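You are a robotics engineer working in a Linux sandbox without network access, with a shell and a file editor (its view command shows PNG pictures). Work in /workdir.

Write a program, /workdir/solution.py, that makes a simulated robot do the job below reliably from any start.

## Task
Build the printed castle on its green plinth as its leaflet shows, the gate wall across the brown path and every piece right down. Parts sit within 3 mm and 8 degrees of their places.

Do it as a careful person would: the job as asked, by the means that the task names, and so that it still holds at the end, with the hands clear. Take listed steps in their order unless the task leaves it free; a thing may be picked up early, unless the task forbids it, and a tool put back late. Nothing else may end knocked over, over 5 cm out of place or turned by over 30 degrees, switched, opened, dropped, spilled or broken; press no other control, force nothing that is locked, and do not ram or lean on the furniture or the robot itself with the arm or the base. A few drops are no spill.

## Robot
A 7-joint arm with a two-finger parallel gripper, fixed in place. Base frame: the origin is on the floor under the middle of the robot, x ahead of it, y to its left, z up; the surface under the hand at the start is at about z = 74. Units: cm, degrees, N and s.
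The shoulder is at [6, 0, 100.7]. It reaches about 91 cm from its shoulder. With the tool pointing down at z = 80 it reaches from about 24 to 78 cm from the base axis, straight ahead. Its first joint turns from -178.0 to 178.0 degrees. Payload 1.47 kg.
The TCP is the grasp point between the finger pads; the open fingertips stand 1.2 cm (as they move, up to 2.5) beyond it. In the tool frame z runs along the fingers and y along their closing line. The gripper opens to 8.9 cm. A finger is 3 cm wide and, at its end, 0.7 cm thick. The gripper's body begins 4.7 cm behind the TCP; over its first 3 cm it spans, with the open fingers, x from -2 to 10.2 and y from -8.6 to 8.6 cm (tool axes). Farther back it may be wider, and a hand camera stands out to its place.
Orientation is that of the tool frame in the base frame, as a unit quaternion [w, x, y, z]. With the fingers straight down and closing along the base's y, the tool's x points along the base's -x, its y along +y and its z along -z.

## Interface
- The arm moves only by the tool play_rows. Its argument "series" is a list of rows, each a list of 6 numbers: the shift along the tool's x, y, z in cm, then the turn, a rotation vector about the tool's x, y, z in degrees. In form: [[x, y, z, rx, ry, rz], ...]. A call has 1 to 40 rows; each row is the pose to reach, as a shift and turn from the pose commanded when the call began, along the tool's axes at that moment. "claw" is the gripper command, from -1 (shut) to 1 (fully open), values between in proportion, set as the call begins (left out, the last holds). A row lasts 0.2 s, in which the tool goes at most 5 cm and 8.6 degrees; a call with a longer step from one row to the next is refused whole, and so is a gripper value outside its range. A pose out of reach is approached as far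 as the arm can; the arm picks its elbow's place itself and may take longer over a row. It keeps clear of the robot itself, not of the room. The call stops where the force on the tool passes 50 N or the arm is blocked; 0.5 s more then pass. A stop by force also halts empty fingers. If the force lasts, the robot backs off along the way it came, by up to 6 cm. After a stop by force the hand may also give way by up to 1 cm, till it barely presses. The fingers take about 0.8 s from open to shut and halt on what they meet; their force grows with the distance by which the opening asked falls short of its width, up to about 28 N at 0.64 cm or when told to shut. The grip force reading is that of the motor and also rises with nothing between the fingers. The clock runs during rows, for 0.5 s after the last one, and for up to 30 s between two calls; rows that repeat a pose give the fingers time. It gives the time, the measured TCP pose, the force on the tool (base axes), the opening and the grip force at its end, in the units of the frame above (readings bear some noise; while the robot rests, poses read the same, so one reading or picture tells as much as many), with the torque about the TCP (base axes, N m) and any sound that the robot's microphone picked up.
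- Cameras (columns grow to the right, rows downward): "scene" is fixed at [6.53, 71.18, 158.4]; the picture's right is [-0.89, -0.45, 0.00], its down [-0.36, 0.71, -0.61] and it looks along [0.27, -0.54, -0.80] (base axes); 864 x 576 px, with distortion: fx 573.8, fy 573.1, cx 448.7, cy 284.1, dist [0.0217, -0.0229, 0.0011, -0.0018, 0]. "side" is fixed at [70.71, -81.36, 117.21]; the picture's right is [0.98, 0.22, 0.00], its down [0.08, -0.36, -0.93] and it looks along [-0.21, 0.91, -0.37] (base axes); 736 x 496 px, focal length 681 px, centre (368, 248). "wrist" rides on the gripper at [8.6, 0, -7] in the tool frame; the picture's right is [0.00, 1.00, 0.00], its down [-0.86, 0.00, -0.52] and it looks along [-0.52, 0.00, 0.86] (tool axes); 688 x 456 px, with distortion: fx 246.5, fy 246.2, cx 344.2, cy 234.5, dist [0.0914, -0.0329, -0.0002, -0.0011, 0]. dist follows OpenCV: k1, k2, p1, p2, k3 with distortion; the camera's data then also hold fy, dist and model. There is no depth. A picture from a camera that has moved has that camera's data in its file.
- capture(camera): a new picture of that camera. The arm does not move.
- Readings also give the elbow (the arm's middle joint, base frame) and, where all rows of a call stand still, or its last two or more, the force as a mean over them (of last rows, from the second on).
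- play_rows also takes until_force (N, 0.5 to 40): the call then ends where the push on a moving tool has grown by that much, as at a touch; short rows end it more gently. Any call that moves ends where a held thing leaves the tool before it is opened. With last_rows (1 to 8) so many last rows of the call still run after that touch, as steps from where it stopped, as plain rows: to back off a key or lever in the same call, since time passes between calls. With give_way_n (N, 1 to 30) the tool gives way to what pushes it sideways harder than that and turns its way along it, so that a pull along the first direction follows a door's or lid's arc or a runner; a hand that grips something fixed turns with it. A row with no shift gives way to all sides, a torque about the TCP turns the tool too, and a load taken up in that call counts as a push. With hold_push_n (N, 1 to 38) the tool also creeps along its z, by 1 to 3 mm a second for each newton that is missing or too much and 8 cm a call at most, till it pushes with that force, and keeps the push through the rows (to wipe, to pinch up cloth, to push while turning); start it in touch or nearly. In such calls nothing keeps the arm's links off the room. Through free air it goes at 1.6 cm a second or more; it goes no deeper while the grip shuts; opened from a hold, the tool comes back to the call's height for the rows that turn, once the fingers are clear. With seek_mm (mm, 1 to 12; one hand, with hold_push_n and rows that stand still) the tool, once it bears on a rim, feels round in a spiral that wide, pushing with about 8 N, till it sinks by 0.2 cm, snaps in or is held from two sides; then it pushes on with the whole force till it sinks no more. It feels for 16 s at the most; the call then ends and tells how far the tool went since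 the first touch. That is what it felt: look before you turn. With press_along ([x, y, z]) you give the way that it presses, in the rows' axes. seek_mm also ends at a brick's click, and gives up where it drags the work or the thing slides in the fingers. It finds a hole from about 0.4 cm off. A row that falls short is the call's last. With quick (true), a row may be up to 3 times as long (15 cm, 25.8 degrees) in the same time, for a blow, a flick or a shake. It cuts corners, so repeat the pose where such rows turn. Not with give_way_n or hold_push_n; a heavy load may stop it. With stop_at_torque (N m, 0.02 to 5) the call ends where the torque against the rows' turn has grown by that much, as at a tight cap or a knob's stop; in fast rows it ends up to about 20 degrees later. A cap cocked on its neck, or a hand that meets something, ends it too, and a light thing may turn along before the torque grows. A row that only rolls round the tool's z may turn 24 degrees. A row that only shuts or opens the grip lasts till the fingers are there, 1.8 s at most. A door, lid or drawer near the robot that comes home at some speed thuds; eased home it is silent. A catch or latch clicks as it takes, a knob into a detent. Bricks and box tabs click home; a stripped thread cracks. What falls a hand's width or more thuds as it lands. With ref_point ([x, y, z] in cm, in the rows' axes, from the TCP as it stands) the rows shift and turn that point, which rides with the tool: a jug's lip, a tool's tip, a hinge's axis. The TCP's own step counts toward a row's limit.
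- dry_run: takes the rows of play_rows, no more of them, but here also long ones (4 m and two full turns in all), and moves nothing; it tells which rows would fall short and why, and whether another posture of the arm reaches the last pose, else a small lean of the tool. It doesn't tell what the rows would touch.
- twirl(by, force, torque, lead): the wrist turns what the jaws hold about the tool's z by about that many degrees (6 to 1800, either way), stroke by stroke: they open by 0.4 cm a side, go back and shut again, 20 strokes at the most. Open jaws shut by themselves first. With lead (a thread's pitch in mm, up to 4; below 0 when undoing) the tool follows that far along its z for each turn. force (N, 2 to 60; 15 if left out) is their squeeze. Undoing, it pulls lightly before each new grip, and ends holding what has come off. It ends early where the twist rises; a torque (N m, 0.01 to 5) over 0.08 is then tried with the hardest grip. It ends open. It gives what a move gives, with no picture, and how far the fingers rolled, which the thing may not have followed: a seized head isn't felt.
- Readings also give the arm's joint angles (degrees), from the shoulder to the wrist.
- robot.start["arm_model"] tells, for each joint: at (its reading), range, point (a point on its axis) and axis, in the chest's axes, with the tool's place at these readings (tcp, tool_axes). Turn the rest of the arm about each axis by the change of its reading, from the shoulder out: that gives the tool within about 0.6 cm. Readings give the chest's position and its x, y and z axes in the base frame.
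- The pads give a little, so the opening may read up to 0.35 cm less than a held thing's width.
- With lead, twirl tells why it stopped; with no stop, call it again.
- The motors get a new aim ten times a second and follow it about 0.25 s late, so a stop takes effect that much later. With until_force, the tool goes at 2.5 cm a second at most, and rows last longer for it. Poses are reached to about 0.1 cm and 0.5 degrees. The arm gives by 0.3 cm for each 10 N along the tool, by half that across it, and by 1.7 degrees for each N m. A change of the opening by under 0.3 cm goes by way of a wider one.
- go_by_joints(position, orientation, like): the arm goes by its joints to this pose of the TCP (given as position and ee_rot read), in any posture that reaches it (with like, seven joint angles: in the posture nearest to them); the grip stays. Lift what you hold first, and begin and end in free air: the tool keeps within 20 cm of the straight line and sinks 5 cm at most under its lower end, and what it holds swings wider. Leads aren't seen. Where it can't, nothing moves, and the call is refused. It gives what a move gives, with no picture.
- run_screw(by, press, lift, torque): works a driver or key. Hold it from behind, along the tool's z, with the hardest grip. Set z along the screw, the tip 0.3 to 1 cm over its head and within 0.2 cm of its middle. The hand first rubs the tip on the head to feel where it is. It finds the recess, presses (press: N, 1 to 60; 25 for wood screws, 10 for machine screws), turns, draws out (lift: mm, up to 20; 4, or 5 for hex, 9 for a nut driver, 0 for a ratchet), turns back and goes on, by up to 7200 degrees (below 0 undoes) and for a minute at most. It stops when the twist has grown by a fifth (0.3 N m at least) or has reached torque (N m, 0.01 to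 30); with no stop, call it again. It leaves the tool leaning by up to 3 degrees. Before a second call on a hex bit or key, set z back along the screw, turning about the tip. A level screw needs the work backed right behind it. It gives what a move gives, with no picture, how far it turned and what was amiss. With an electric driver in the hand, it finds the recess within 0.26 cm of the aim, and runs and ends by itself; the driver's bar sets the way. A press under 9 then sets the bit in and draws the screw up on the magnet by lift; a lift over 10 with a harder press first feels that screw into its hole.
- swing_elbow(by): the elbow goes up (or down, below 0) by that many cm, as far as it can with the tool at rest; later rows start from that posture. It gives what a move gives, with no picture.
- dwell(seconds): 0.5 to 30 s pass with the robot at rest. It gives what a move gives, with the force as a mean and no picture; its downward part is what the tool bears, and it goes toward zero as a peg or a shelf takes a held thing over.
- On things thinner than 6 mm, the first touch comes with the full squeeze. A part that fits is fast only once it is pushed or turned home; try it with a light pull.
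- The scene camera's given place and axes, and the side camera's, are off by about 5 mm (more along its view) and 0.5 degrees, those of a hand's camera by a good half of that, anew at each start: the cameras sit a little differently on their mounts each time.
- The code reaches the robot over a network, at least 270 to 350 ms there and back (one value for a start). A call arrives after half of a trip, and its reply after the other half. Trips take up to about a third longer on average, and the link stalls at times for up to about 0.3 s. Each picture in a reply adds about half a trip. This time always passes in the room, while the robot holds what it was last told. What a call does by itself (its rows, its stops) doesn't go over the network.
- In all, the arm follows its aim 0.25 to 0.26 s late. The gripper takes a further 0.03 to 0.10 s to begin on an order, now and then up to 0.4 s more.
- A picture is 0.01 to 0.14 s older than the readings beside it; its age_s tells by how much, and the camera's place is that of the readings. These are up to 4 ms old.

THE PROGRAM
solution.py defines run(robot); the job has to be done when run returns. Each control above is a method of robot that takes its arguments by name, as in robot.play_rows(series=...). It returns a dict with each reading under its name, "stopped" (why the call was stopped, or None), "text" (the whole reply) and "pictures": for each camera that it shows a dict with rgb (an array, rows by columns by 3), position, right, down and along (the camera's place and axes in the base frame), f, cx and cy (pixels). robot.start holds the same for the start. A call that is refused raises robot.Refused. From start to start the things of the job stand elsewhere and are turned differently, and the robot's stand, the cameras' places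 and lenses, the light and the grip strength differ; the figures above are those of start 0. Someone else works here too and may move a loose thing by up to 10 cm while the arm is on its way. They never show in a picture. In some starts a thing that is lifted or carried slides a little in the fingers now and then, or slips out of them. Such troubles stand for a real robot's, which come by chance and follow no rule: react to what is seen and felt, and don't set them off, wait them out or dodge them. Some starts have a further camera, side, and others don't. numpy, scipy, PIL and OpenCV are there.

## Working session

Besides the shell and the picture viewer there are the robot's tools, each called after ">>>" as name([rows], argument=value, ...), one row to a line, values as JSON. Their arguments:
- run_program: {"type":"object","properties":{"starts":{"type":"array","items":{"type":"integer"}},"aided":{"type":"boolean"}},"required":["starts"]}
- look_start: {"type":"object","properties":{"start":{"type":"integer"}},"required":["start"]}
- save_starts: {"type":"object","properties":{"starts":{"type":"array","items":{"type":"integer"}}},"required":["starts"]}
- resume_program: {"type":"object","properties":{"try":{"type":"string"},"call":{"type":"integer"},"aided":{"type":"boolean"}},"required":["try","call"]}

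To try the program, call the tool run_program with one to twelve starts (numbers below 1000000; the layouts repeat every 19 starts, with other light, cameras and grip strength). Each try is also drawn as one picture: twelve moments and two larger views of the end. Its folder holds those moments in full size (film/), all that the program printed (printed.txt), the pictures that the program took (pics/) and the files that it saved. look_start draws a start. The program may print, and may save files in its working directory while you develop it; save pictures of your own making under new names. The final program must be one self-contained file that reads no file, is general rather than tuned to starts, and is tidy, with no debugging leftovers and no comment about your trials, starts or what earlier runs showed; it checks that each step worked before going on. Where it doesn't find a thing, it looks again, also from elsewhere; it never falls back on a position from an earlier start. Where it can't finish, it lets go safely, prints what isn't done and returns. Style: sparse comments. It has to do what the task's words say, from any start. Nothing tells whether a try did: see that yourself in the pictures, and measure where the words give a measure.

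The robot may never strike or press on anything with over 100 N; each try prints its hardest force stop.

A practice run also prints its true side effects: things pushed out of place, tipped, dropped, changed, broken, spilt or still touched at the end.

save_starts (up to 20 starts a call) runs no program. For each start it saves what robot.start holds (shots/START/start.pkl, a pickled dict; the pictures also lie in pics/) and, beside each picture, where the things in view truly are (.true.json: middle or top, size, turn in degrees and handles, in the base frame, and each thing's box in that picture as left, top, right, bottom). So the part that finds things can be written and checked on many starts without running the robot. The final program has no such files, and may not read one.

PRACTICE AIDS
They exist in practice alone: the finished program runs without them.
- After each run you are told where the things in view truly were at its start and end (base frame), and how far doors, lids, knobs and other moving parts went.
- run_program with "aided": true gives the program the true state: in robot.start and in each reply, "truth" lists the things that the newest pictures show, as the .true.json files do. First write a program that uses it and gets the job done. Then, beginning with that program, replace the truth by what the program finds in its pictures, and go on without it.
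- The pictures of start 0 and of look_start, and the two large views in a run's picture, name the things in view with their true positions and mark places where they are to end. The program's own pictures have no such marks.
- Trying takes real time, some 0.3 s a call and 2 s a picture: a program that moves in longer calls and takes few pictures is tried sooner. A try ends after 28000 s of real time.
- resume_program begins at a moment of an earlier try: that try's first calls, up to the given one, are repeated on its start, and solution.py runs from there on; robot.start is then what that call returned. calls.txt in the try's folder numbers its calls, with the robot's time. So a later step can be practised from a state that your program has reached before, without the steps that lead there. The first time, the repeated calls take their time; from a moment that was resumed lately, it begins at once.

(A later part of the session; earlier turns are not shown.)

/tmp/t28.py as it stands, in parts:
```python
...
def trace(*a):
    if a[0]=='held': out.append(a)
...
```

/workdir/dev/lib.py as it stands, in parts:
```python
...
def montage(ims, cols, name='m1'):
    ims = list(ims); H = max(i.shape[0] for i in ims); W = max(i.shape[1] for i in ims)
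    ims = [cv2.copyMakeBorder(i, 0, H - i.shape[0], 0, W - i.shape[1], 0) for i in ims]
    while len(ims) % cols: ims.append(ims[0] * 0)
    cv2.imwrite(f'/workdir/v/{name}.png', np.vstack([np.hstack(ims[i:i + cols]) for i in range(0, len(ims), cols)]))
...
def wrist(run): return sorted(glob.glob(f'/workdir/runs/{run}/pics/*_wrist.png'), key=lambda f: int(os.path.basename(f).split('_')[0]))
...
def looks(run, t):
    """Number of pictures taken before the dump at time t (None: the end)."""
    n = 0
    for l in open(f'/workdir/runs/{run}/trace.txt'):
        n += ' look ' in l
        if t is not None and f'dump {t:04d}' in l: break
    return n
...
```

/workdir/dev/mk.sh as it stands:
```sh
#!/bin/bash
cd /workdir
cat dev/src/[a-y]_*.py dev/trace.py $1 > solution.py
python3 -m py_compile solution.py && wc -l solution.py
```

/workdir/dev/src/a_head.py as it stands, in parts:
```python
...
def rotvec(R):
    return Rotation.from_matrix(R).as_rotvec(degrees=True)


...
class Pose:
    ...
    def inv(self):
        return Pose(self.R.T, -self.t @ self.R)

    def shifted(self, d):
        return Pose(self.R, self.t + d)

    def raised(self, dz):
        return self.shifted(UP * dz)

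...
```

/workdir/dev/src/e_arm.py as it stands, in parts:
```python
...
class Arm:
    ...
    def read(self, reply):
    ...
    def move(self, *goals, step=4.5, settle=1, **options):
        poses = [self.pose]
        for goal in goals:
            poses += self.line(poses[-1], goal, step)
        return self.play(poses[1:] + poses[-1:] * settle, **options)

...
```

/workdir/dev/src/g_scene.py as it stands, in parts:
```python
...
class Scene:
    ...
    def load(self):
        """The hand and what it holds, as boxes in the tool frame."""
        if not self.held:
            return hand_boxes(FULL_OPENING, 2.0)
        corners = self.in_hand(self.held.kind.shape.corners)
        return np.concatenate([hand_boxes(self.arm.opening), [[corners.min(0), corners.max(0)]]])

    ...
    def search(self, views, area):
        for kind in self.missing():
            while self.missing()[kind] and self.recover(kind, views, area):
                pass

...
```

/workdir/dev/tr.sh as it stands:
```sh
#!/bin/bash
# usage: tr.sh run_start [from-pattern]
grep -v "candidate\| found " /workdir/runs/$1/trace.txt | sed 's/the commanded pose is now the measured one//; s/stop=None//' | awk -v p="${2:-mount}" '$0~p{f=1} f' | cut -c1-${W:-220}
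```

```bash
cd /workdir; W=230 dev/tr.sh 014_start190 "dump 0366" | awk '/dump 0575/{exit} {print}' | grep -v " look " | cut -c1-200 | head -110
```

```text
1247 dump 0366
1247 STEP gate wall 3.02 <44.53 0.07 74.00 yaw 131.3 tilt 0.0> [180.00 0.00] 3.60
1248 play 3 [55.14, 9.77, 90.63] [0.1, -0.05, 0.11] {} t=368.4 F=[0.3, 0.3, 0.8] op=2.67 g=0 q=[15, 10, -4, 115, 1, 55, -12]  
1251 play 12 [44.53, 0.07, 88.4] [-0.02, 0.11, -0.13] {'claw': -0.18827508455467856} t=371.9 F=[1.2, -0.4, 0.1] op=3.63 g=0 q=[9, -10, -9, 142, -2, 47, 50]  ['mean force: [-0.44, 0.11, -0.16]']
1253 play 3 [44.53, 0.07, 84.2] [-0.01, -0.1, -0.02] {} t=374.4 F=[-0.3, 0.2, 0.6] op=3.63 g=0 q=[9, -4, -9, 144, -1, 40, 49]  
1255 confirm wall 0.87 [-0.04, -0.0, 0.0] -0.10
1257 play 3 [44.49, 0.07, 78.5] [-0.08, -0.02, 0.08] {'until_force': 5} t=378.9 F=[0.2, 0.1, 0.6] op=3.63 g=0 q=[9, 4, -9, 147, 2, 29, 48]  
1259 confirm wall 0.70 [0.01, 0.02, 0.0] -0.01
1259 miss [-0.08, 0.09, -0.09]
1261 play 3 [44.38, 0.09, 78.59] [0.05, -0.04, 0.01] {'claw': -1.0} t=381.9 F=[0.9, 0.1, -0.1] op=1.42 g=28 q=[9, 4, -9, 147, 2, 29, 48]  ['mean force: [0.22, -0.03, -0.11]']
1263 gripped 0.79 [-0.04, -0.0, -0.03] [0.41, 0.02, -0.04]
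1269 play 18 [47.3, 13.57, 90.53] [0.02, 0.09, -0.04] {} t=387.4 F=[1.0, -0.2, -0.8] op=1.42 g=28 q=[17, -2, 2, 130, 0, 52, 64]  ['mean force: [-0.06, 0.4, -0.86]']
1272 held wall [0.81 0.78 0.63] [0.0, -0.0, 0.01] [0.0, 0.0, 0.01] 
1272 castle <52.68 18.86 74.00 yaw -45.2 tilt 0.0> 0.54 0.74 216
1272 error [0.04, 0.03, 10.34] [0.19, -0.15, -0.29]
1275 play 3 [47.32, 13.64, 87.55] [0.14, 0.07, -0.16] {} t=390.7 F=[0.0, 0.2, -0.6] op=1.42 g=28 q=[17, 1, 2, 132, -1, 47, 64]  
1277 held wall [0.82 0.79 0.64] [0.0, -0.0, 0.0] [0.0, 0.0, 0.0] 
1278 castle <52.69 18.90 74.00 yaw -45.2 tilt 0.0> 0.52 0.66 434
1278 error [0.0, -0.11, 7.27] [0.12, -0.1, 0.21]
1280 play 2 [47.33, 13.68, 87.55] [0.09, -0.09, 0.06] {} t=393.5 F=[0.2, 1.3, -1.0] op=1.42 g=28 q=[17, 1, 2, 132, -1, 47, 64]  
1283 held wall [0.81 0.78 0.63] [0.0, -0.0, 0.0] [0.0, 0.0, 0.01] 
1283 castle <52.69 18.90 74.00 yaw -45.2 tilt 0.0> 0.53 0.63 434
1283 error [-0.05, 0.03, 7.45] [0.13, -0.12, 0.19]
1291 play 3 [47.33, 13.67, 79.92] [0.08, 0.03, 0.92] {'until_force': 4} t=399.6 F=[-2.2, 1.1, 1.2] op=1.42 g=28 q=[17, 9, 2, 135, -1, 36, 65] stop=stopped in row 2: the force on the tool changed by as
1291 push 4 [0.08, 0.03, 0.7] [-2.2, 1.1, 1.2]
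1294 play 2 [47.33, 13.67, 79.8] [0.09, 0.03, 1.02] {'until_force': 8} t=401.1 F=[-1.1, 0.8, 0.8] op=1.42 g=28 q=[17, 9, 2, 135, -2, 36, 65] stop=stopped in row 1: the force on the tool changed by as 
1294 push 8 [0.09, 0.03, 0.68] [-1.1, 0.8, 0.8]
1297 play 2 [47.33, 13.67, 79.68] [0.11, -0.01, 1.04] {'until_force': 12} t=402.8 F=[0.3, -0.5, -0.5] op=1.42 g=28 q=[16, 9, 2, 135, -1, 36, 64] stop=stopped in row 2: the force on the tool changed by
1297 push 12 [0.11, -0.01, 0.58] [0.3, -0.5, -0.5]
1297 NOTE stuck gate wall [0 0]
1301 play 8 [47.44, 13.66, 87.54] [0.06, 0.09, -0.01] {} t=405.4 F=[0.4, 0.6, -1.6] op=1.42 g=28 q=[16, 1, 2, 132, 0, 47, 64]  
1302 play 2 [47.33, 13.67, 87.54] [-0.05, -0.0, 0.01] {} t=406.8 F=[0.2, -0.6, -0.5] op=1.42 g=28 q=[16, 1, 2, 132, -1, 47, 64]  
1304 held wall [0.33 0.42 0.60] [0.15, -0.16, 0.09] [-4.35, -4.06, 0.07] SLID
1305 castle <52.71 18.87 74.00 yaw -45.1 tilt 0.0> 0.37 0.74 436
1305 error [-0.12, 0.05, 7.48] [0.15, 5.96, -0.08]
1307 play 2 [47.52, 13.47, 87.46] [0.08, -0.03, 0.06] {} t=409.4 F=[0.4, -0.6, -1.4] op=1.42 g=28 q=[15, 3, 1, 129, 6, 51, 57]  
1309 held wall [0.79 0.76 0.59] [0.0, -0.0, -0.0] [0.0, 0.0, -0.01] 
1310 castle <52.71 18.86 74.00 yaw -45.0 tilt 0.0> 0.36 0.79 391
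1310 error [-0.04, -0.03, 7.44] [-0.02, 0.14, -0.08]
1316 play 3 [47.54, 13.45, 79.84] [0.05, -0.05, 0.34] {'until_force': 4} t=415.2 F=[-0.7, -1.0, 0.6] op=1.42 g=28 q=[15, 11, 2, 133, 7, 39, 56] stop=stopped in row 3: the force on the tool changed by 
1316 push 4 [0.05, -0.05, 0.12] [-0.7, -1.0, 0.6]
1320 play 3 [47.59, 13.4, 80.18] [0.0, -0.01, 0.0] {'claw': -0.4092446448703494} t=417.8 F=[0.4, 0.5, -0.8] op=2.61 g=0 q=[15, 11, 2, 133, 7, 39, 56]  ['mean force: [-0.13, 0.12, -0.25]']
1321 play 5 [47.59, 13.39, 91.18] [-0.12, -0.07, 0.12] {} t=419.8 F=[0.5, 0.2, 0.8] op=2.61 g=0 q=[14, -1, 1, 127, 6, 57, 58]  
1323 stays wall 0.88 199 [-0.1, 0.04, -0.06] [0.59, 0.57, -0.0]
1323 dump 0419
1323 STEP keep 5.38 <81.36 5.81 74.00 yaw 9.8 tilt 0.0> [0.00 10.00] 7.40
1325 play 3 [57.51, 12.65, 89.87] [0.12, 0.03, -0.07] {} t=422.6 F=[-0.5, -0.5, -0.3] op=2.61 g=0 q=[13, 16, 1, 108, 0, 57, 42]  
1327 play 9 [81.18, 5.78, 86.72] [-0.01, 0.05, 0.19] {'claw': 0.668545659526494} t=425.6 F=[-1.2, 0.1, -0.6] op=7.41 g=0 q=[2, 63, 5, 39, -4, 68, -4]  ['mean force: [0.52, -0.01, -0.04]']
1327 play 2 [81.18, 5.78, 86.35] [-0.0, -0.05, -0.0] {} t=427.1 F=[0.3, 0.4, 0.0] op=7.41 g=0 q=[2, 63, 5, 39, -4, 68, -4]  
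1329 confirm keep 0.09 [0.28, -0.38, 0.0] -4.14
1329 TROUBLE the keep wasn't where it had been
1329 dump 0427
1331 play 3 [75.59, 7.27, 87.58] [0.11, -0.07, 0.04] {} t=429.6 F=[0.2, -0.6, 0.2] op=7.41 g=0 q=[1, 53, 8, 53, -6, 72, -21]  
1333 play 15 [76.83, 15.78, 88.18] [0.13, -0.09, -0.03] {'claw': 1.0} t=433.7 F=[0.3, 0.4, 0.1] op=8.87 g=0 q=[19, 64, 8, 37, -37, 80, -85]  ['mean force: [0.27, 0.1, -0.42]']
1334 play 2 [76.83, 15.78, 87.06] [-0.02, -0.05, -0.01] {} t=435.1 F=[-0.1, 0.0, -0.5] op=8.87 g=0 q=[19, 62, 8, 43, -38, 77, -83]  
1337 play 3 [76.74, 15.8, 88.23] [0.07, 0.06, 0.17] {} t=437.5 F=[-0.3, 0.5, 0.0] op=8.87 g=0 q=[19, 62, 8, 41, -38, 79, -84]  
1341 play 20 [77.91, 5.54, 90.63] [-0.04, -0.04, -0.1] {'claw': 1.0} t=443.2 F=[-0.2, -0.6, 0.4] op=8.87 g=0 q=[4, 34, 1, 91, -1, 24, 1]  ['mean force: [0.39, -0.05, 0.16]']
1343 play 5 [81.81, 5.84, 91.03] [-0.05, 0.08, 0.01] {'claw': 1.0} t=446.0 F=[0.1, -0.4, -0.4] op=8.87 g=0 q=[4, 55, 1, 48, -1, 62, 0]  ['mean force: [-0.14, -0.09, 0.27]']
1346 play 3 [76.59, 3.75, 90.32] [0.02, -0.2, -0.08] {} t=448.4 F=[-0.1, 0.0, -0.1] op=8.87 g=0 q=[5, 49, -3, 57, 0, 68, 18]  
1349 play 16 [78.41, -4.73, 86.91] [0.06, -0.05, 0.13] {'claw': 1.0} t=452.6 F=[0.2, -0.5, 0.2] op=8.87 g=0 q=[-12, 64, -3, 39, 34, 78, 85]  ['mean force: [0.51, -0.02, -0.09]']
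1350 play 2 [78.41, -4.73, 86.31] [0.03, 0.06, -0.06] {} t=454.1 F=[-0.5, -0.1, 0.1] op=8.87 g=0 q=[-11, 63, -3, 42, 34, 76, 84]  
1352 stays storey 0.85 371 [-0.06, -0.15, -0.01] [-1.1, -0.06, -0.0]
1352 stays roof 0.81 728 [-0.06, -0.05, 0.08] [-0.04, -0.16, 0.12]
1356 dump 0454
1356 NOTE move keep <88.08 5.45 74.00 yaw -174.3 tilt 0.0> 0 1.20 [5.71 30.00] [-20.00 30.00] <65.50 0.00 74.00 yaw 160.0 tilt 0.0>
1358 play 3 [78.39, -4.64, 86.91] [0.05, -0.01, 0.05] {} t=460.5 F=[0.8, -0.3, 0.4] op=8.87 g=0 q=[-11, 63, -3, 41, 34, 77, 84]  
1362 play 20 [87.57, 5.4, 86.91] [0.04, 0.01, 0.13] {'claw': 0.5783540022547915} t=465.6 F=[-0.5, -0.2, 0.6] op=6.99 g=0 q=[2, 61, 3, 50, -2, 38, -1]  ['mean force: [0.56, 0.23, -0.02]']
1364 play 2 [87.57, 5.4, 86.58] [0.02, -0.08, 0.01] {} t=467.8 F=[0.3, 0.5, -0.6] op=6.99 g=0 q=[2, 62, 3, 51, -2, 38, -2]  
1366 confirm keep 0.74 [-0.08, -0.0, -0.0] -0.25
1369 play 3 [87.49, 5.4, 80.18] [0.15, 0.18, -0.13] {'until_force': 5} t=472.4 F=[-0.5, 0.1, -0.3] op=6.99 g=0 q=[3, 67, 2, 51, -2, 31, -1]  
1371 confirm keep 0.79 [-0.01, -0.01, -0.0] 0.19
1371 miss [0.05, -0.23, 0.21]
1373 play 3 [87.6, 5.63, 80.02] [0.05, -0.08, 0.05] {'claw': -1.0} t=476.0 F=[0.2, -0.5, 0.1] op=5.19 g=28 q=[3, 67, 2, 51, -2, 31, -1]  ['mean force: [-0.04, -0.16, 0.03]']
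1375 gripped 0.81 [0.05, 0.02, 0.05] [0.06, -0.11, 0.19]
1380 play 24 [65.14, 0.16, 93.92] [-0.09, -0.21, 0.19] {} t=482.7 F=[-0.6, -0.6, -2.0] op=5.19 g=28 q=[19, 10, -18, 121, -20, 23, 39]  ['mean force: [-0.31, 0.32, -2.09]']
1382 play 6 [65.14, 0.16, 82.04] [0.17, 0.11, -0.19] {} t=484.9 F=[0.2, -0.4, -2.4] op=5.19 g=28 q=[21, 26, -22, 123, -25, 6, 48]  
1385 held keep [0.82 0.79 0.63] [-0.0, 0.0, -0.01] [-0.0, 0.0, -0.01] 
1387 play 2 [65.14, 0.16, 80.65] [0.01, -0.03, -0.01] {} t=487.9 F=[0.3, 0.3, -1.1] op=5.19 g=28 q=[21, 27, -22, 124, -26, 3, 49]  
1389 play 2 [65.14, 0.16, 78.85] [0.01, -0.08, 1.22] {'until_force': 2.5} t=489.7 F=[-0.2, 0.6, -2.4] op=5.19 g=28 q=[21, 28, -23, 124, -26, 3, 49] stop=stopped in row 1: the force on the tool changed
1390 play 3 [65.15, 0.08, 80.07] [0.02, 0.03, 0.0] {'claw': 0.4408117249154455} t=491.5 F=[-0.2, 0.4, -0.5] op=6.44 g=0 q=[21, 28, -22, 124, -26, 3, 49]  ['mean force: [0.03, -0.16, -0.54]']
1390 dump 0491
1390 STEP keep 3.05 <65.50 0.00 74.00 yaw 160.0 tilt 0.0> [180.00 0.00] 7.40
1393 play 4 [65.17, 0.11, 88.53] [-0.06, -0.09, 0.01] {} t=494.1 F=[0.1, -0.1, 0.1] op=6.44 g=0 q=[18, 16, -18, 123, -23, 15, 43]  
1394 play 7 [65.5, 0.0, 88.06] [0.01, 0.04, 0.11] {'claw': 0.668545659526494} t=496.5 F=[0.5, -0.1, -0.1] op=7.46 g=0 q=[4, 29, -5, 92, 3, 59, 18]  ['mean force: [-0.12, -0.09, -0.16]']
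1395 play 2 [65.5, 0.0, 86.13] [-0.01, -0.02, -0.06] {} t=497.9 F=[0.0, 0.8, 0.6] op=7.46 g=0 q=[4, 30, -5, 94, 3, 56, 18]  
1397 confirm keep 0.84 [0.05, 0.01, -0.0] 0.19
1399 play 3 [65.55, 0.01, 79.73] [0.05, -0.02, -0.02] {'until_force': 5} t=502.5 F=[-0.2, 1.1, 0.4] op=7.46 g=0 q=[4, 36, -5, 96, 4, 48, 18]  
1401 confirm keep 0.71 [-0.08, 0.01, 0.0] -0.18
1401 miss [0.09, -0.04, 0.0]
1403 play 3 [65.57, 0.02, 79.73] [0.02, 0.04, 0.03] {'claw': -1.0} t=505.4 F=[0.0, -0.9, -0.4] op=5.17 g=28 q=[4, 36, -5, 96, 4, 48, 17]  ['mean force: [-0.03, -0.2, 0.08]']
1405 gripped 0.80 [0.04, 0.01, -0.02] [-0.17, -0.14, -0.13]
1410 play 28 [52.79, 18.92, 91.63] [-0.06, 0.01, -0.06] {} t=512.9 F=[0.3, -0.5, -2.2] op=5.17 g=28 q=[12, 10, 10, 114, -2, 57, -22]  ['mean force: [-0.36, 0.28, -1.89]']
1414 held keep [0.79 0.76 0.63] [0.0, 0.0, 0.02] [0.0, -0.0, 0.06] 
1414 castle <52.69 18.85 74.00 yaw -45.0 tilt 0.0> 0.17 0.62 171
1414 error [0.02, -0.11, 10.23] [0.03, -0.17, 0.17]
1419 play 6 [52.77, 18.91, 82.69] [0.07, -0.21, 0.08] {} t=518.5 F=[-0.6, -0.8, -2.6] op=5.17 g=28 q=[13, 18, 9, 119, -4, 44, -20]  
1423 held keep [0.76 0.73 0.62] [0.0, 0.0, 0.0] [0.0, -0.0, 0.04] 
1424 castle <52.69 18.83 74.00 yaw -45.0 tilt 0.0> 0.14 0.52 103
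1424 error [0.09, 0.13, 1.35] [0.02, -0.2, 0.19]
1428 play 2 [52.76, 18.89, 82.68] [0.13, -0.04, 0.05] {} t=524.2 F=[0.5, -0.8, -2.0] op=5.17 g=28 q=[13, 18, 9, 119, -4, 44, -20]  
1431 held keep [0.74 0.71 0.60] [0.0, 0.0, 0.0] [0.0, -0.0, 0.0] 
1431 castle <52.68 18.80 74.00 yaw -45.0 tilt 0.0> 0.13 0.50 157
1431 error [-0.06, 0.05, 1.42] [0.03, -0.17, 0.16]
1435 play 2 [52.75, 18.86, 81.06] [0.02, 0.01, 0.34] {'until_force': 4} t=528.1 F=[-0.1, -0.1, -2.2] op=5.17 g=28 q=[13, 19, 9, 120, -5, 41, -19] stop=stopped in row 2: the force on the tool changed b
1435 push 4 [0.02, 0.01, 0.12] [-0.1, -0.1, -2.2]
1436 play 3 [52.77, 18.87, 81.4] [0.01, 0.02, -0.01] {'claw': 0.43630214205186046} t=529.9 F=[0.2, 0.2, 0.4] op=6.34 g=0 q=[13, 19, 9, 120, -5, 41, -19]  ['mean force: [0.0, -0.11, -0.49]']
1437 play 3 [52.78, 18.89, 86.39] [-0.08, 0.06, 0.03] {} t=531.5 F=[0.5, -0.1, 0.1] op=6.34 g=0 q=[13, 14, 10, 118, -3, 48, -20]  
1439 stays keep 0.88 279 [0.06, 0.11, 0.04] [0.19, -0.09, -0.05]
1439 dump 0531
1444 STEP battlement 4.89 <35.92 34.50 74.00 yaw 30.1 tilt 0.0> [15.00 0.00] 7.60
```

```bash
cd /workdir; cat > /tmp/v1.py <<'E'
exec(open('/workdir/dev/lib.py').read())
run=sys.argv[1]; t=int(sys.argv[2]); a,c=int(sys.argv[3]),int(sys.argv[4]); cols=int(sys.argv[5]) if len(sys.argv)>5 else 2
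n=looks(run,t); fs=wrist(run)[1+n+a:1+n+c]; print(fs)
montage([cv2.imread(f) for f in fs],cols)
E
python3 /tmp/v1.py 014_start204 437 3 9
```

```text
['/workdir/runs/014_start204/pics/269_wrist.png', '/workdir/runs/014_start204/pics/271_wrist.png', '/workdir/runs/014_start204/pics/277_wrist.png', '/workdir/runs/014_start204/pics/280_wrist.png', '/workdir/runs/014_start204/pics/283_wrist.png', '/workdir/runs/014_start204/pics/286_wrist.png']
```

View /workdir/v/m1.png

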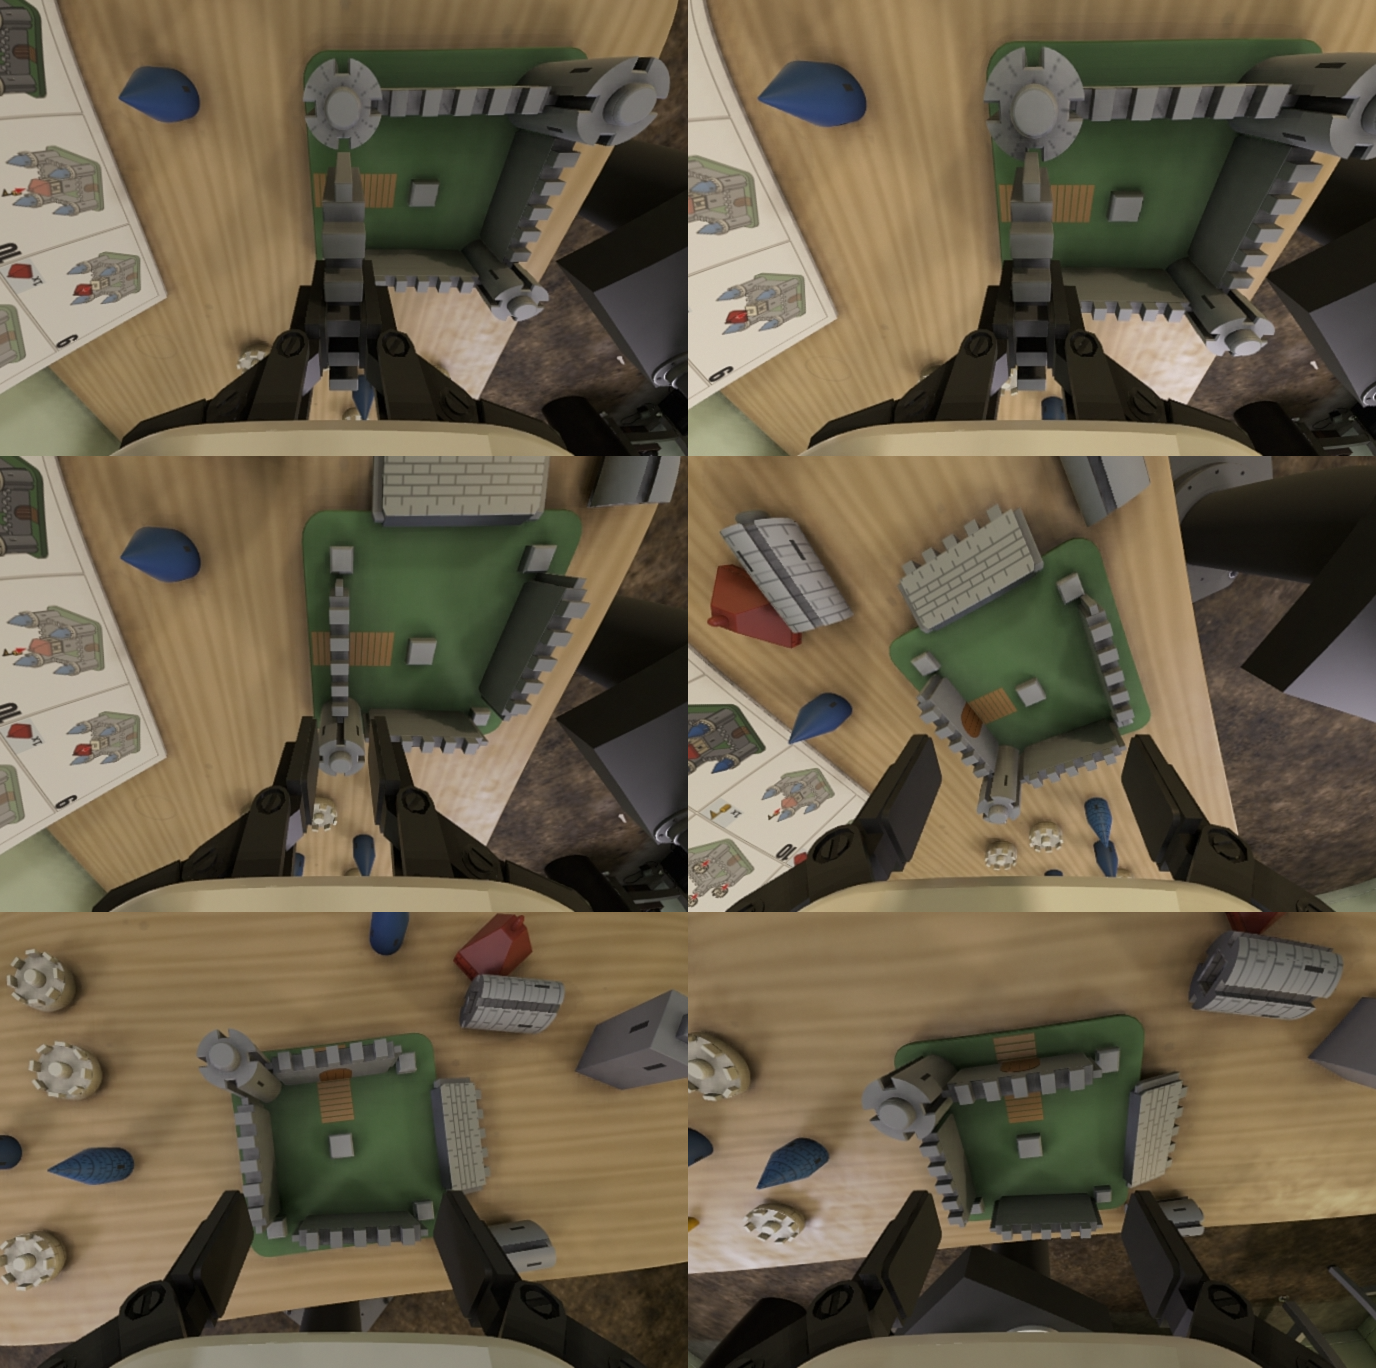

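```bash
cd /workdir; python3 /tmp/v1.py 014_start190 366 5 9
```

```text
['/workdir/runs/014_start190/pics/235_wrist.png', '/workdir/runs/014_start190/pics/241_wrist.png', '/workdir/runs/014_start190/pics/243_wrist.png', '/workdir/runs/014_start190/pics/248_wrist.png']
```

View /workdir/v/m1.png

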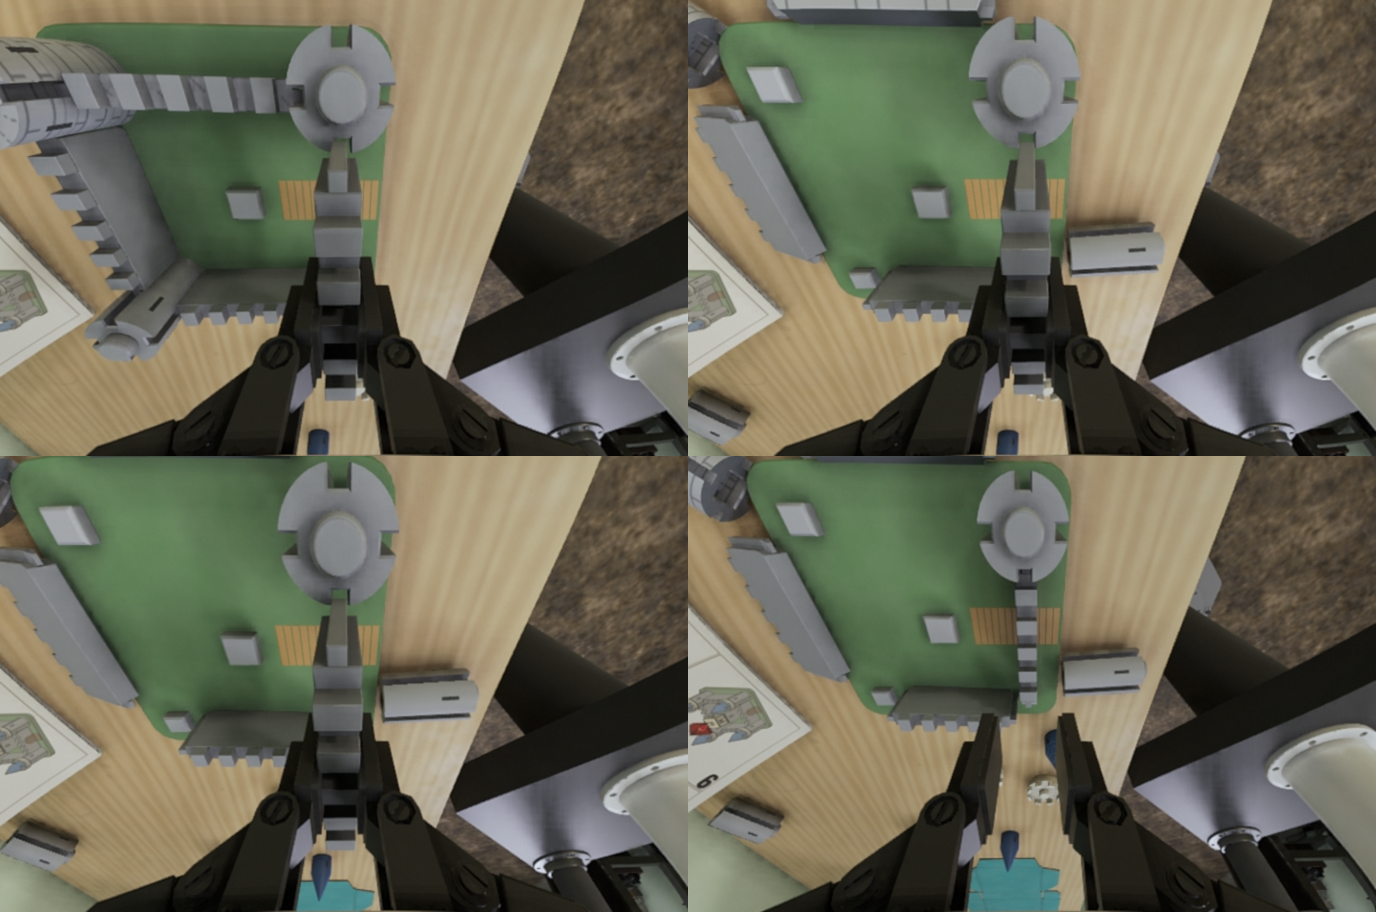

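```bash
cd /workdir; cat > /tmp/w1.py <<'E'
import glob,re,numpy as np,os
np.set_printoptions(precision=2,suppress=True)
for d in sorted(glob.glob('/workdir/runs/01[1-9]_*')):
    if not os.path.exists(d+'/trace.txt'): continue
    rows=[];cur=None
    for l in open(d+'/trace.txt'):
        w=l.split()
        if len(w)<2: continue
        if w[1]=='dump': cur=None
        if w[1]=='STEP' and w[2] in('wall','gate'): cur=dict(n=w[2][0],p=[],e=None); rows.append(cur)
        if cur is None: continue
        if w[1]=='error' and not cur['p']: cur['e']=eval(re.search(r'\[.*?\]',l).group(0))
        if w[1]=='look' and not cur['p']: cur['yaw']=float(re.search(r'yaw (\S+)',l).group(1))
        if w[1]=='push':
            e=np.array(eval(re.search(r'\[.*?\]',l).group(0))); a=np.radians(cur['yaw'])
            cur['p'].append('%+.2f,%+.2f,%.1f'%(e[0]*np.cos(a)+e[1]*np.sin(a),-e[0]*np.sin(a)+e[1]*np.cos(a),e[2]))
    print(d.split('/')[-1].replace('start',''),' | '.join(r['n']+' '+' '.join(r['p']) for r in rows if r['p']))
E
python3 /tmp/w1.py | cut -c1-230
```

```text
011_0 w -0.01,+0.11,0.1 | w +0.03,+0.10,0.1 | w +0.03,-0.04,0.1 | g -0.09,+0.01,0.1
011_10 w -0.01,-0.06,0.1 | w -0.04,+0.05,0.1 | w -0.06,+0.03,0.1 | g -0.03,+0.03,0.1
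011_12 w -0.20,-0.08,0.1 | w +0.18,+0.09,0.1 | w +0.09,+0.08,0.1 | g -0.13,+0.03,0.1
011_3 w -0.11,-0.05,0.1 -0.06,-0.02,0.1 | w +0.03,-0.01,0.1 | w +0.10,-0.05,0.1 | g -0.01,-0.12,0.1
011_4 w +0.01,-0.07,0.1 | w -0.06,-0.03,0.1 | w -0.11,+0.20,0.0 | g -0.14,+0.07,0.0
011_5 w -0.08,+0.05,0.1 | w -0.09,-0.00,0.1 | w -0.12,+0.06,0.1 | g +0.04,+0.07,0.1 +0.05,+0.04,0.1
011_7 w +0.01,+0.21,3.2 -0.01,-0.06,0.0 | w -0.05,-0.06,0.1 | w +0.18,-0.03,0.1 | g -0.12,-0.04,0.0
011_8 w -0.02,-0.18,0.1 | w -0.18,-0.03,0.0 | w -0.15,-0.08,0.1 | g -0.10,-0.03,0.0
012_0 w -0.07,+0.06,0.1 | w +0.03,+0.08,0.1 | w +0.06,-0.07,0.1 | g -0.13,-0.04,0.0
012_1 
012_10 w -0.07,-0.03,0.1 | w +0.01,-0.01,0.1 | w -0.07,+0.10,0.1 | g +0.00,+0.03,0.1
012_11 
012_2 w -0.15,+0.12,0.1 | w -0.03,+0.05,0.1 | w -0.03,-0.06,0.1 | g +0.07,+0.07,0.1
012_5 w +0.01,-0.04,0.0 | w -0.10,+0.03,0.0 | w -0.07,+0.05,0.1 | g +0.12,+0.12,0.1
012_8 w +0.05,-0.18,0.1
012_9 w -0.02,+0.13,0.1 | w -0.00,+0.11,0.1 | w +0.06,+0.02,0.1 | g -0.06,+0.04,0.1
013_101 
013_102 w +0.11,+0.27,0.1 | w +0.06,-0.14,2.1 -0.04,-0.11,0.0 | w -0.13,-0.20,0.1 | g -0.11,+0.08,-0.1
013_103 w -0.03,+0.04,0.0 | w -0.15,+0.03,0.0 | w -0.03,-0.02,0.1 | g -0.03,+0.02,6.6 -0.02,+0.05,0.0
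013_104 w +0.04,+0.01,0.0 | w +0.03,-0.07,0.5 +0.03,-0.07,0.5 +0.03,-0.07,0.5 +0.01,-0.01,0.1 | w +0.00,-0.04,0.0 | g +0.08,+0.00,0.0
013_13 w +0.08,+0.09,0.2 +0.07,+0.13,0.2 +0.04,+0.15,0.2 | w -0.01,+0.04,0.1 | w -0.15,-0.04,0.2 -0.05,-0.03,0.1 | g +0.13,-0.14,0.1 +0.03,-0.04,0.1
013_14 w -0.08,-0.05,0.1 | w -0.11,+0.09,0.1 | w -0.19,-0.08,0.1 | g -0.16,-0.13,0.1
013_15 
013_16 w -0.02,+0.08,0.0 | w -0.02,+0.01,0.1 | w -0.04,+0.03,0.1 | g -0.03,-0.01,0.0
013_17 
013_18 w -0.16,+0.10,0.0 | w +0.02,+0.15,1.1 +0.01,+0.10,0.1 | w -0.16,+0.09,0.1 | g -0.23,-0.01,0.1
013_28 
013_30 w +0.01,+0.09,0.1 | w +0.05,-0.03,0.1 | w +0.02,-0.06,0.1 | g -0.05,+0.02,0.1
014_190 w +0.08,+0.09,0.0 | w +0.01,-0.02,1.1 +0.02,+0.02,0.1 | w +0.03,+0.03,0.1 | g +0.04,+0.08,0.7 +0.04,+0.08,0.7 +0.08,+0.07,0.6 +0.07,-0.00,0.1
014_191 w -0.26,-0.02,0.1 | w -0.17,-0.11,0.1 | w -0.00,-0.04,0.1 | g -0.04,+0.05,0.1
014_192 
014_193 w +0.01,-0.03,0.1 | w -0.01,+0.11,0.1 | w -0.05,+0.04,0.1 | g +0.07,+0.03,0.1
014_194 w -0.01,+0.13,0.1 | w -0.06,-0.14,0.1 | w -0.02,-0.06,0.1 | g -0.08,+0.01,0.1
014_196 w +0.09,-0.08,0.1 | w +0.02,-0.02,0.1 | w -0.09,+0.13,0.1 | g +0.10,+0.01,0.1
014_197 w -0.16,+0.05,0.1 | w -0.04,+0.02,0.0 | w +0.07,+0.08,0.1 | g +0.01,+0.04,0.1
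014_199 w +0.01,-0.02,0.1 | w -0.06,-0.00,0.1 | w +0.01,+0.05,0.1 | g -0.12,+0.02,0.0
014_203 w +0.06,+0.02,0.1 | w -0.16,+0.02,0.1 | w -0.02,-0.01,0.1 | g -0.09,-0.12,0.1
014_204 w +0.06,+0.04,0.3 +0.02,+0.05,0.0 | w -0.06,-0.16,0.0 | w -0.11,+0.01,0.0 | g -0.26,+0.21,3.5 +0.16,+0.20,0.1
014_205 w -0.14,+0.15,0.2 -0.08,+0.12,0.1 | w -0.09,+0.12,0.1 | w -0.04,+0.07,0.1 | g -0.16,-0.02,0.1
014_207 w +0.08,-0.06,0.3 +0.07,+0.04,0.1 | w -0.12,-0.03,0.1 | w -0.16,-0.11,0.1 | g -0.04,+0.01,0.1
```

```bash
cd /workdir; sed -n 268,278p runs/014_start204/calls.txt | cut -c1-400; echo; sed -n 233,243p runs/014_start190/calls.txt | cut -c1-400; cat dev/e5.py | head -40
```

```text
268 625.4 s capture
269 627.3 s play_rows
270 630.3 s play_rows
271 630.9 s capture
272 632.8 s play_rows
273 635.8 s play_rows
274 637.1 s swing_elbow
275 637.7 s capture
276 669.5 s play_rows
277 673.3 s play_rows
278 674.5 s swing_elbow

233 476.0 s play_rows
234 476.6 s capture
235 482.7 s play_rows
236 484.9 s play_rows
237 485.4 s capture
238 487.9 s play_rows
239 489.7 s play_rows
240 491.5 s play_rows
241 494.1 s play_rows
242 496.5 s play_rows
243 497.9 s play_rows

def run(robot):
    b = Builder(robot); arm = b.arm; at = b.planner.from_polar
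    arm.move(arm.pose.at_height(108))
    arm.jump(at(0, 42, 108, 0, 0))
    arm.move(at(0, 36, 96, 0, 0))
    def dry(poses):
        back = arm.pose.inv()
        rows = [[float(v) for v in (*(back * p).t, *rotvec((back * p).R))] for p in poses]
        return robot.dry_run(series=rows)["text"]
    for z in (80, 88, 96):
        for yaw, pitch in ((0, 0), (90, 0), (150, 0), (0, 10)):
            rs = np.arange(32, 13, -1.)
            t = dry([at(0, r, z, yaw, pitch) for r in rs])
            print(z, yaw, pitch, t[:230].replace("\n", " "))
    for r in (28, 26, 24, 22, 20):
        why = arm.move(at(0, r, 90, 0, 0)); print(r, why, arm.joints, arm.reply["elbow"], (arm.pose.t - at(0, r, 90, 0, 0).t).round(2))
    for z in (80, 88, 96):
        for pitch in (0, 10, 20):
            rs = np.arange(64, 92, 1.)
            t = dry([at(0, r, z, 0, pitch) for r in rs])
            print(z, pitch, t[:120].replace("\n", " "))
```

```bash
cd /workdir; awk '$2>461 && $2<479' runs/014_start204/calls.txt; echo; awk '$2>386 && $2<407' runs/014_start190/calls.txt
cat > dev/x1.py <<'E'


def run(robot):
    import time
    class R:
        start = {**START, **robot.start}
        Refused = robot.Refused
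        play_rows = staticmethod(robot.play_rows)
    arm = Arm(R)
    goal = Pose(arm.pose.R, GOAL[round(arm.pose.t[1])])
    def snap():
        robot.capture(camera="scene"); robot.capture(camera="wrist")
    for force in (4, 8, 12):
        why = arm.move(goal.raised(-0.1 - 0.03 * force), until_force=force)
        print(force, (arm.pose.t - goal.t).round(2), arm.reply["text"].replace("\n", "; ")[:700])
        snap()
        if arm.pose.t[2] < goal.t[2] + 0.15: break
GOAL = {34: [47.92, 34.08, 79.99], 14: [47.33, 13.67, 80.14]}
E
python3 - <<'E'
import pickle
s=pickle.load(open('/workdir/runs/014_start204/state_0437.pkl','rb'))['start']
open('/workdir/dev/x0.py','w').write('\nSTART = '+repr(s)+'\n')
E
head -c 600 dev/x0.py; dev/mk.sh "dev/x0.py dev/x1.py"
```

```text
227 462.5 s play_rows
228 463.1 s capture
229 465.4 s play_rows
230 465.9 s capture
231 469.5 s play_rows
232 473.7 s play_rows
233 475.5 s play_rows
234 477.5 s play_rows
235 478.1 s capture

192 387.4 s play_rows
193 388.0 s capture
194 390.7 s play_rows
195 391.2 s capture
196 393.5 s play_rows
197 394.8 s capture
198 399.6 s play_rows
199 401.1 s play_rows
200 402.8 s play_rows
201 405.4 s play_rows
202 406.8 s play_rows

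START = {'arm_model': {'at': [83.55, -5.68, 0.95, 107.95, 0.1, 77.73, -95.53], 'range': [[-175.0, 175.0], [-116.0, 118.0], [-175.0, 175.0], [-3.0, 181.0], [-175.0, 175.0], [-95.0, 178.0], [-175.0, 175.0]], 'point': [[6.0, 0.0, 0.0], [6.0, 0.0, 0.0], [5.67, -2.88, 29.16], [6.17, 2.32, 29.68], [9.54, 37.27, 29.97], [9.54, 37.27, 29.97], [10.27, 44.84, 20.27]], 'axis': [[0.0, 0.0, 1.0], [-0.9937, 0.1124, 0.0], [-0.0111, -0.0983, 0.9951], [-0.9954, 0.0959, -0.0016], [0.0941, 0.9726, -0.2125], [-0.9954, 0.0963, 0.0001], [-0.0001, 0.0, -1.0]], 'slides': [False, False, False, False, False, False, Fa2134 solution.py
```

>>> resume_program(try="014_start204", call=230)

```text
start 204: the program ran to its end; ended at 474 s after 6 calls; force stops 0; side effects: castle gate is still touched; picture: runs/015_start204/film.png
truly, at the start (base frame, cm): castle plinth middle [42.8, 28.5, 75.3], turned 135.0 degrees; round tower middle [23.8, 33.3, 77.9], turned 24.0 degrees; tower battlement middle [14.7, 46.3, 75.2], turned -144.0 degrees; pointed turret middle [26.7, 46.4, 77.0], turned 33.0 degrees; round tower middle [35.1, 43.4, 77.9], turned 7.0 degrees; tower battlement middle [13.8, 64.2, 75.2], turned -75.0 degrees; pointed turret middle [25.7, 68.2, 77.0], turned 86.0 degrees; round tower middle [45.9, 47.7, 77.9], turned 166.0 degrees; tower battlement middle [32.0, 54.8, 75.2], turned -61.0 degrees; pointed turret middle [20.8, 56.1, 77.0], turned -91.0 degrees; round tower middle [44.9, 56.7, 77.9], turned -42.0 degrees; tower battlement middle [37.6, 62.2, 75.2], turned 43.0 degrees; pointed turret middle [63.1, 38.3, 77.0], turned -119.0 degrees; plain wall middle [55.7, 8.8, 76.6], turned -34.0 degrees; plain wall middle [59.2, 17.9, 76.6],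 turned -171.0 degrees; plain wall middle [75.8, 19.8, 76.6], turned 32.0 degrees
truly, at the end (base frame, cm): castle plinth middle [42.8, 28.5, 75.3], turned 135.0 degrees; round tower middle [53.4, 28.6, 79.5], turned 43.0 degrees; tower battlement middle [14.7, 46.3, 75.2], turned -144.0 degrees; pointed turret middle [26.7, 46.4, 77.0], turned 33.0 degrees; round tower middle [32.2, 28.5, 79.5], turned 45.0 degrees; tower battlement middle [13.8, 64.2, 75.2], turned -75.0 degrees; pointed turret middle [25.7, 68.2, 77.0], turned 86.0 degrees; round tower middle [42.9, 17.9, 79.5], turned -136.0 degrees; tower battlement middle [32.0, 54.8, 75.2], turned -61.0 degrees; pointed turret middle [20.8, 56.1, 77.0], turned -91.0 degrees; round tower middle [42.8, 39.1, 79.5], turned 47.0 degrees; tower battlement middle [37.6, 62.2, 75.2], turned 43.0 degrees; pointed turret middle [63.1, 38.3, 77.0], turned -119.0 degrees; plain wall middle [48.2, 23.3, 78.2], turned 46.0 degrees; plain wall middle [37.5, 23.1, 78.2], turned 135.0 degrees; plain wall middle [37.5, 33.8, 78.2], turned 45.0 degrees
4 [-0.04  0.3   3.47] time: 468.8; position: [47.88, 34.38, 83.46]; ee_rot: [0.003, 0.925, -0.38, 0.0]; contact_force: [-0.8, -3.0, -0.6]; torque: [-0.07, 0.12, 0.02]; opening: 1.42; gripper_force: 27.7; joint angles: [21.5, 24.2, 19.6, 109.5, -10.8, 48.3, 91.4]; elbow: [20.58, 7.59, 125.21]; joints allow a turn about the tool's z of: [90.0, -300.0]; chest position: [-0.01, 0.01, 100.68]; chest axes: [[1.0, 0.0, 0.0], [0.0, 1.0, 0.0001], [0.0, -0.0001, 1.0]]; stopped in row 2: the force on the tool changed by as much as was asked; the commanded pose now lies on the row's line, as far along as the tool got
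8 [0.01 0.07 0.07] time: 472.6; position: [47.93, 34.15, 80.06]; ee_rot: [-0.001, 0.925, -0.379, 0.0]; contact_force: [0.0, -1.9, 0.7]; torque: [-0.01, 0.06, -0.06]; opening: 1.42; gripper_force: 27.9; joint angles: [22.1, 27.3, 18.4, 111.2, -12.3, 43.3, 92.1]; elbow: [21.91, 8.25, 124.42]; joints allow a turn about the tool's z of: [130.0, -300.0]; chest position: [-0.01, 0.01, 100.68]; chest axes: [[1.0, 0.0, 0.0], [0.0, 1.0, 0.0], [0.0, 0.0, 1.0]]; stopped in row 2: the force on the tool changed by as much as was asked; the commanded pose now lies on the row's line, as far along as the tool got
```

>>> resume_program(try="014_start190", call=197)

```text
start 190: the program ran to its end; ended at 400 s after 3 calls; force stops 0; side effects: castle gate is still touched; picture: runs/016_start190/film.png
truly, at the start (base frame, cm): castle plinth middle [52.7, 18.7, 75.3], turned -45.0 degrees; round tower middle [57.8, 33.9, 77.9], turned -142.0 degrees; tower battlement middle [31.3, 44.1, 75.2], turned -144.0 degrees; pointed turret middle [33.2, 22.5, 77.0], turned 98.0 degrees; round tower middle [36.4, 10.1, 77.9], turned -122.0 degrees; tower battlement middle [27.2, 30.8, 75.2], turned 112.0 degrees; pointed turret middle [15.8, 31.5, 77.0], turned 42.0 degrees; round tower middle [39.7, 48.3, 77.9], turned -69.0 degrees; tower battlement middle [36.0, 34.4, 75.2], turned 120.0 degrees; pointed turret middle [19.4, 47.3, 77.0], turned -81.0 degrees; round tower middle [48.6, 41.0, 77.9], turned -91.0 degrees; tower battlement middle [32.8, 56.2, 75.2], turned -174.0 degrees; pointed turret middle [8.7, 37.2, 77.0], turned -121.0 degrees; plain wall middle [64.4, -8.7, 76.6], turned 127.0 degrees; plain wall middle [68.6, -2.7, 76.6], turned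 124.0 degrees; plain wall middle [74.9, 12.0, 76.6], turned 79.0 degrees
truly, at the end (base frame, cm): castle plinth middle [52.7, 18.7, 75.3], turned -45.0 degrees; round tower middle [63.3, 18.8, 79.5], turned -135.0 degrees; tower battlement middle [31.3, 44.1, 75.2], turned -144.0 degrees; pointed turret middle [33.2, 22.5, 77.0], turned 98.0 degrees; round tower middle [52.7, 29.4, 79.5], turned -45.0 degrees; tower battlement middle [27.2, 30.8, 75.2], turned 112.0 degrees; pointed turret middle [15.8, 31.5, 77.0], turned 42.0 degrees; round tower middle [52.7, 8.1, 79.5], turned -45.0 degrees; tower battlement middle [36.0, 34.4, 75.2], turned 120.0 degrees; pointed turret middle [19.4, 47.3, 77.0], turned -81.0 degrees; round tower middle [42.1, 18.8, 79.5], turned -45.0 degrees; tower battlement middle [32.8, 56.2, 75.2], turned -174.0 degrees; pointed turret middle [8.7, 37.2, 77.0], turned -121.0 degrees; plain wall middle [58.0, 13.5, 78.2], turned -135.0 degrees; plain wall middle [47.4, 24.2, 78.2], turned -135.0 degrees; plain wall middle [58.1, 24.0, 78.2], turned -45.0 degrees
4 [-0.02 -0.03  0.07] time: 399.1; position: [47.31, 13.64, 80.21]; ee_rot: [0.001, 0.924, -0.382, 0.002]; contact_force: [-0.8, 0.4, 0.0]; torque: [0.01, 0.09, -0.02]; opening: 1.41; gripper_force: 27.6; joint angles: [16.5, 9.6, 1.8, 135.9, -1.1, 34.4, 64.1]; elbow: [15.7, 2.95, 128.97]; joints allow a turn about the tool's z of: [110.0, -280.0]; chest position: [0.02, 0.01, 100.69]; chest axes: [[1.0, 0.0, 0.0], [0.0, 1.0, 0.0], [0.0, 0.0, 1.0]]; stopped in row 3: the force on the tool changed by as much as was asked; the commanded pose now lies on the row's line, as far along as the tool got
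```

```bash
cd /workdir; cat > dev/x1.py <<'E'


def run(robot):
    class R:
        start = {**START, **robot.start}
        Refused = robot.Refused
        play_rows = staticmethod(robot.play_rows)
    arm = Arm(R)
    cmd = base = arm.pose
    out = open("log.txt", "w")
    def go(poses, tag="", **o):
        nonlocal cmd
        rows = [[float(v) for v in (*(cmd.inv() * p).t, *rotvec((cmd.inv() * p).R))] for p in poses]
        arm.read(robot.play_rows(series=rows, **o)); cmd = poses[-1]
        print(tag, "z%.1f" % (cmd.t[2] - base.t[2]), (arm.pose.t - cmd.t).round(2), rotvec(arm.pose.R @ cmd.R.T).round(2), arm.joints, arm.stopped, file=out, flush=True)
    up = lambda z: base.raised(z)
    go([up(4), up(8), up(8)], "up")
    for z in range(7, -1, -1): go([up(z)], "step")
    go([up(4), up(8), up(8)], "up")
    go([up(8)] * 3, "rest")
    go([up(4), up(0), up(0)], "long", until_force=4)
    go([up(0)] * 3, "rest")
    go([up(4), up(8), up(8)], "up")
    go([up(6), up(4), up(4)], "half", until_force=4)
    go([up(2), up(0), up(0)], "half", until_force=4)
    go([up(4), up(8), up(8)], "up")
    go([up(z) for z in np.arange(7.75, 3.9, -0.25)], "slow")
    go([up(z) for z in np.arange(3.75, -0.1, -0.25)], "slow")
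    go([up(4), up(8), up(8)], "up")
    for d in ((0.2, 0), (-0.2, 0), (0, 0.2), (0, -0.2), (0, 0)):
        go([up(8).shifted([*d, 0])] * 2, "side %s" % (d,))
    for z in range(7, -1, -1): go([up(z)], "step", until_force=4)
E
dev/mk.sh "dev/x0.py dev/x1.py"
```

```text
2148 solution.py
```

>>> resume_program(try="014_start204", call=230)

```text
start 204: the program ran to its end; ended at 519 s after 33 calls; force stops 0; side effects: castle gate is still touched; picture: runs/017_start204/film.png
truly, at the start (base frame, cm): castle plinth middle [42.8, 28.5, 75.3], turned 135.0 degrees; round tower middle [23.8, 33.3, 77.9], turned 24.0 degrees; tower battlement middle [14.7, 46.3, 75.2], turned -144.0 degrees; pointed turret middle [26.7, 46.4, 77.0], turned 33.0 degrees; round tower middle [35.1, 43.4, 77.9], turned 7.0 degrees; tower battlement middle [13.8, 64.2, 75.2], turned -75.0 degrees; pointed turret middle [25.7, 68.2, 77.0], turned 86.0 degrees; round tower middle [45.9, 47.7, 77.9], turned 166.0 degrees; tower battlement middle [32.0, 54.8, 75.2], turned -61.0 degrees; pointed turret middle [20.8, 56.1, 77.0], turned -91.0 degrees; round tower middle [44.9, 56.7, 77.9], turned -42.0 degrees; tower battlement middle [37.6, 62.2, 75.2], turned 43.0 degrees; pointed turret middle [63.1, 38.3, 77.0], turned -119.0 degrees; plain wall middle [55.7, 8.8, 76.6], turned -34.0 degrees; plain wall middle [59.2, 17.9, 76.6], turned -171.0 degrees; plain wall middle [75.8, 19.8, 76.6], turned 32.0 degrees
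truly, at the end (base frame, cm): castle plinth middle [42.8, 28.5, 75.3], turned 135.0 degrees; round tower middle [53.4, 28.6, 79.5], turned 45.0 degrees; tower battlement middle [14.7, 46.3, 75.2], turned -144.0 degrees; pointed turret middle [26.7, 46.4, 77.0], turned 33.0 degrees; round tower middle [32.2, 28.4, 79.5], turned 45.0 degrees; tower battlement middle [13.8, 64.2, 75.2], turned -75.0 degrees; pointed turret middle [25.7, 68.2, 77.0], turned 86.0 degrees; round tower middle [42.9, 17.9, 79.5], turned -136.0 degrees; tower battlement middle [32.0, 54.8, 75.2], turned -61.0 degrees; pointed turret middle [20.8, 56.1, 77.0], turned -91.0 degrees; round tower middle [42.8, 39.1, 79.5], turned 45.0 degrees; tower battlement middle [37.6, 62.2, 75.2], turned 43.0 degrees; pointed turret middle [63.1, 38.3, 77.0], turned -119.0 degrees; plain wall middle [48.3, 23.2, 78.2], turned 45.0 degrees; plain wall middle [37.6, 23.2, 78.2], turned 135.0 degrees; plain wall middle [37.5, 33.8, 78.2], turned 45.0 degrees
```

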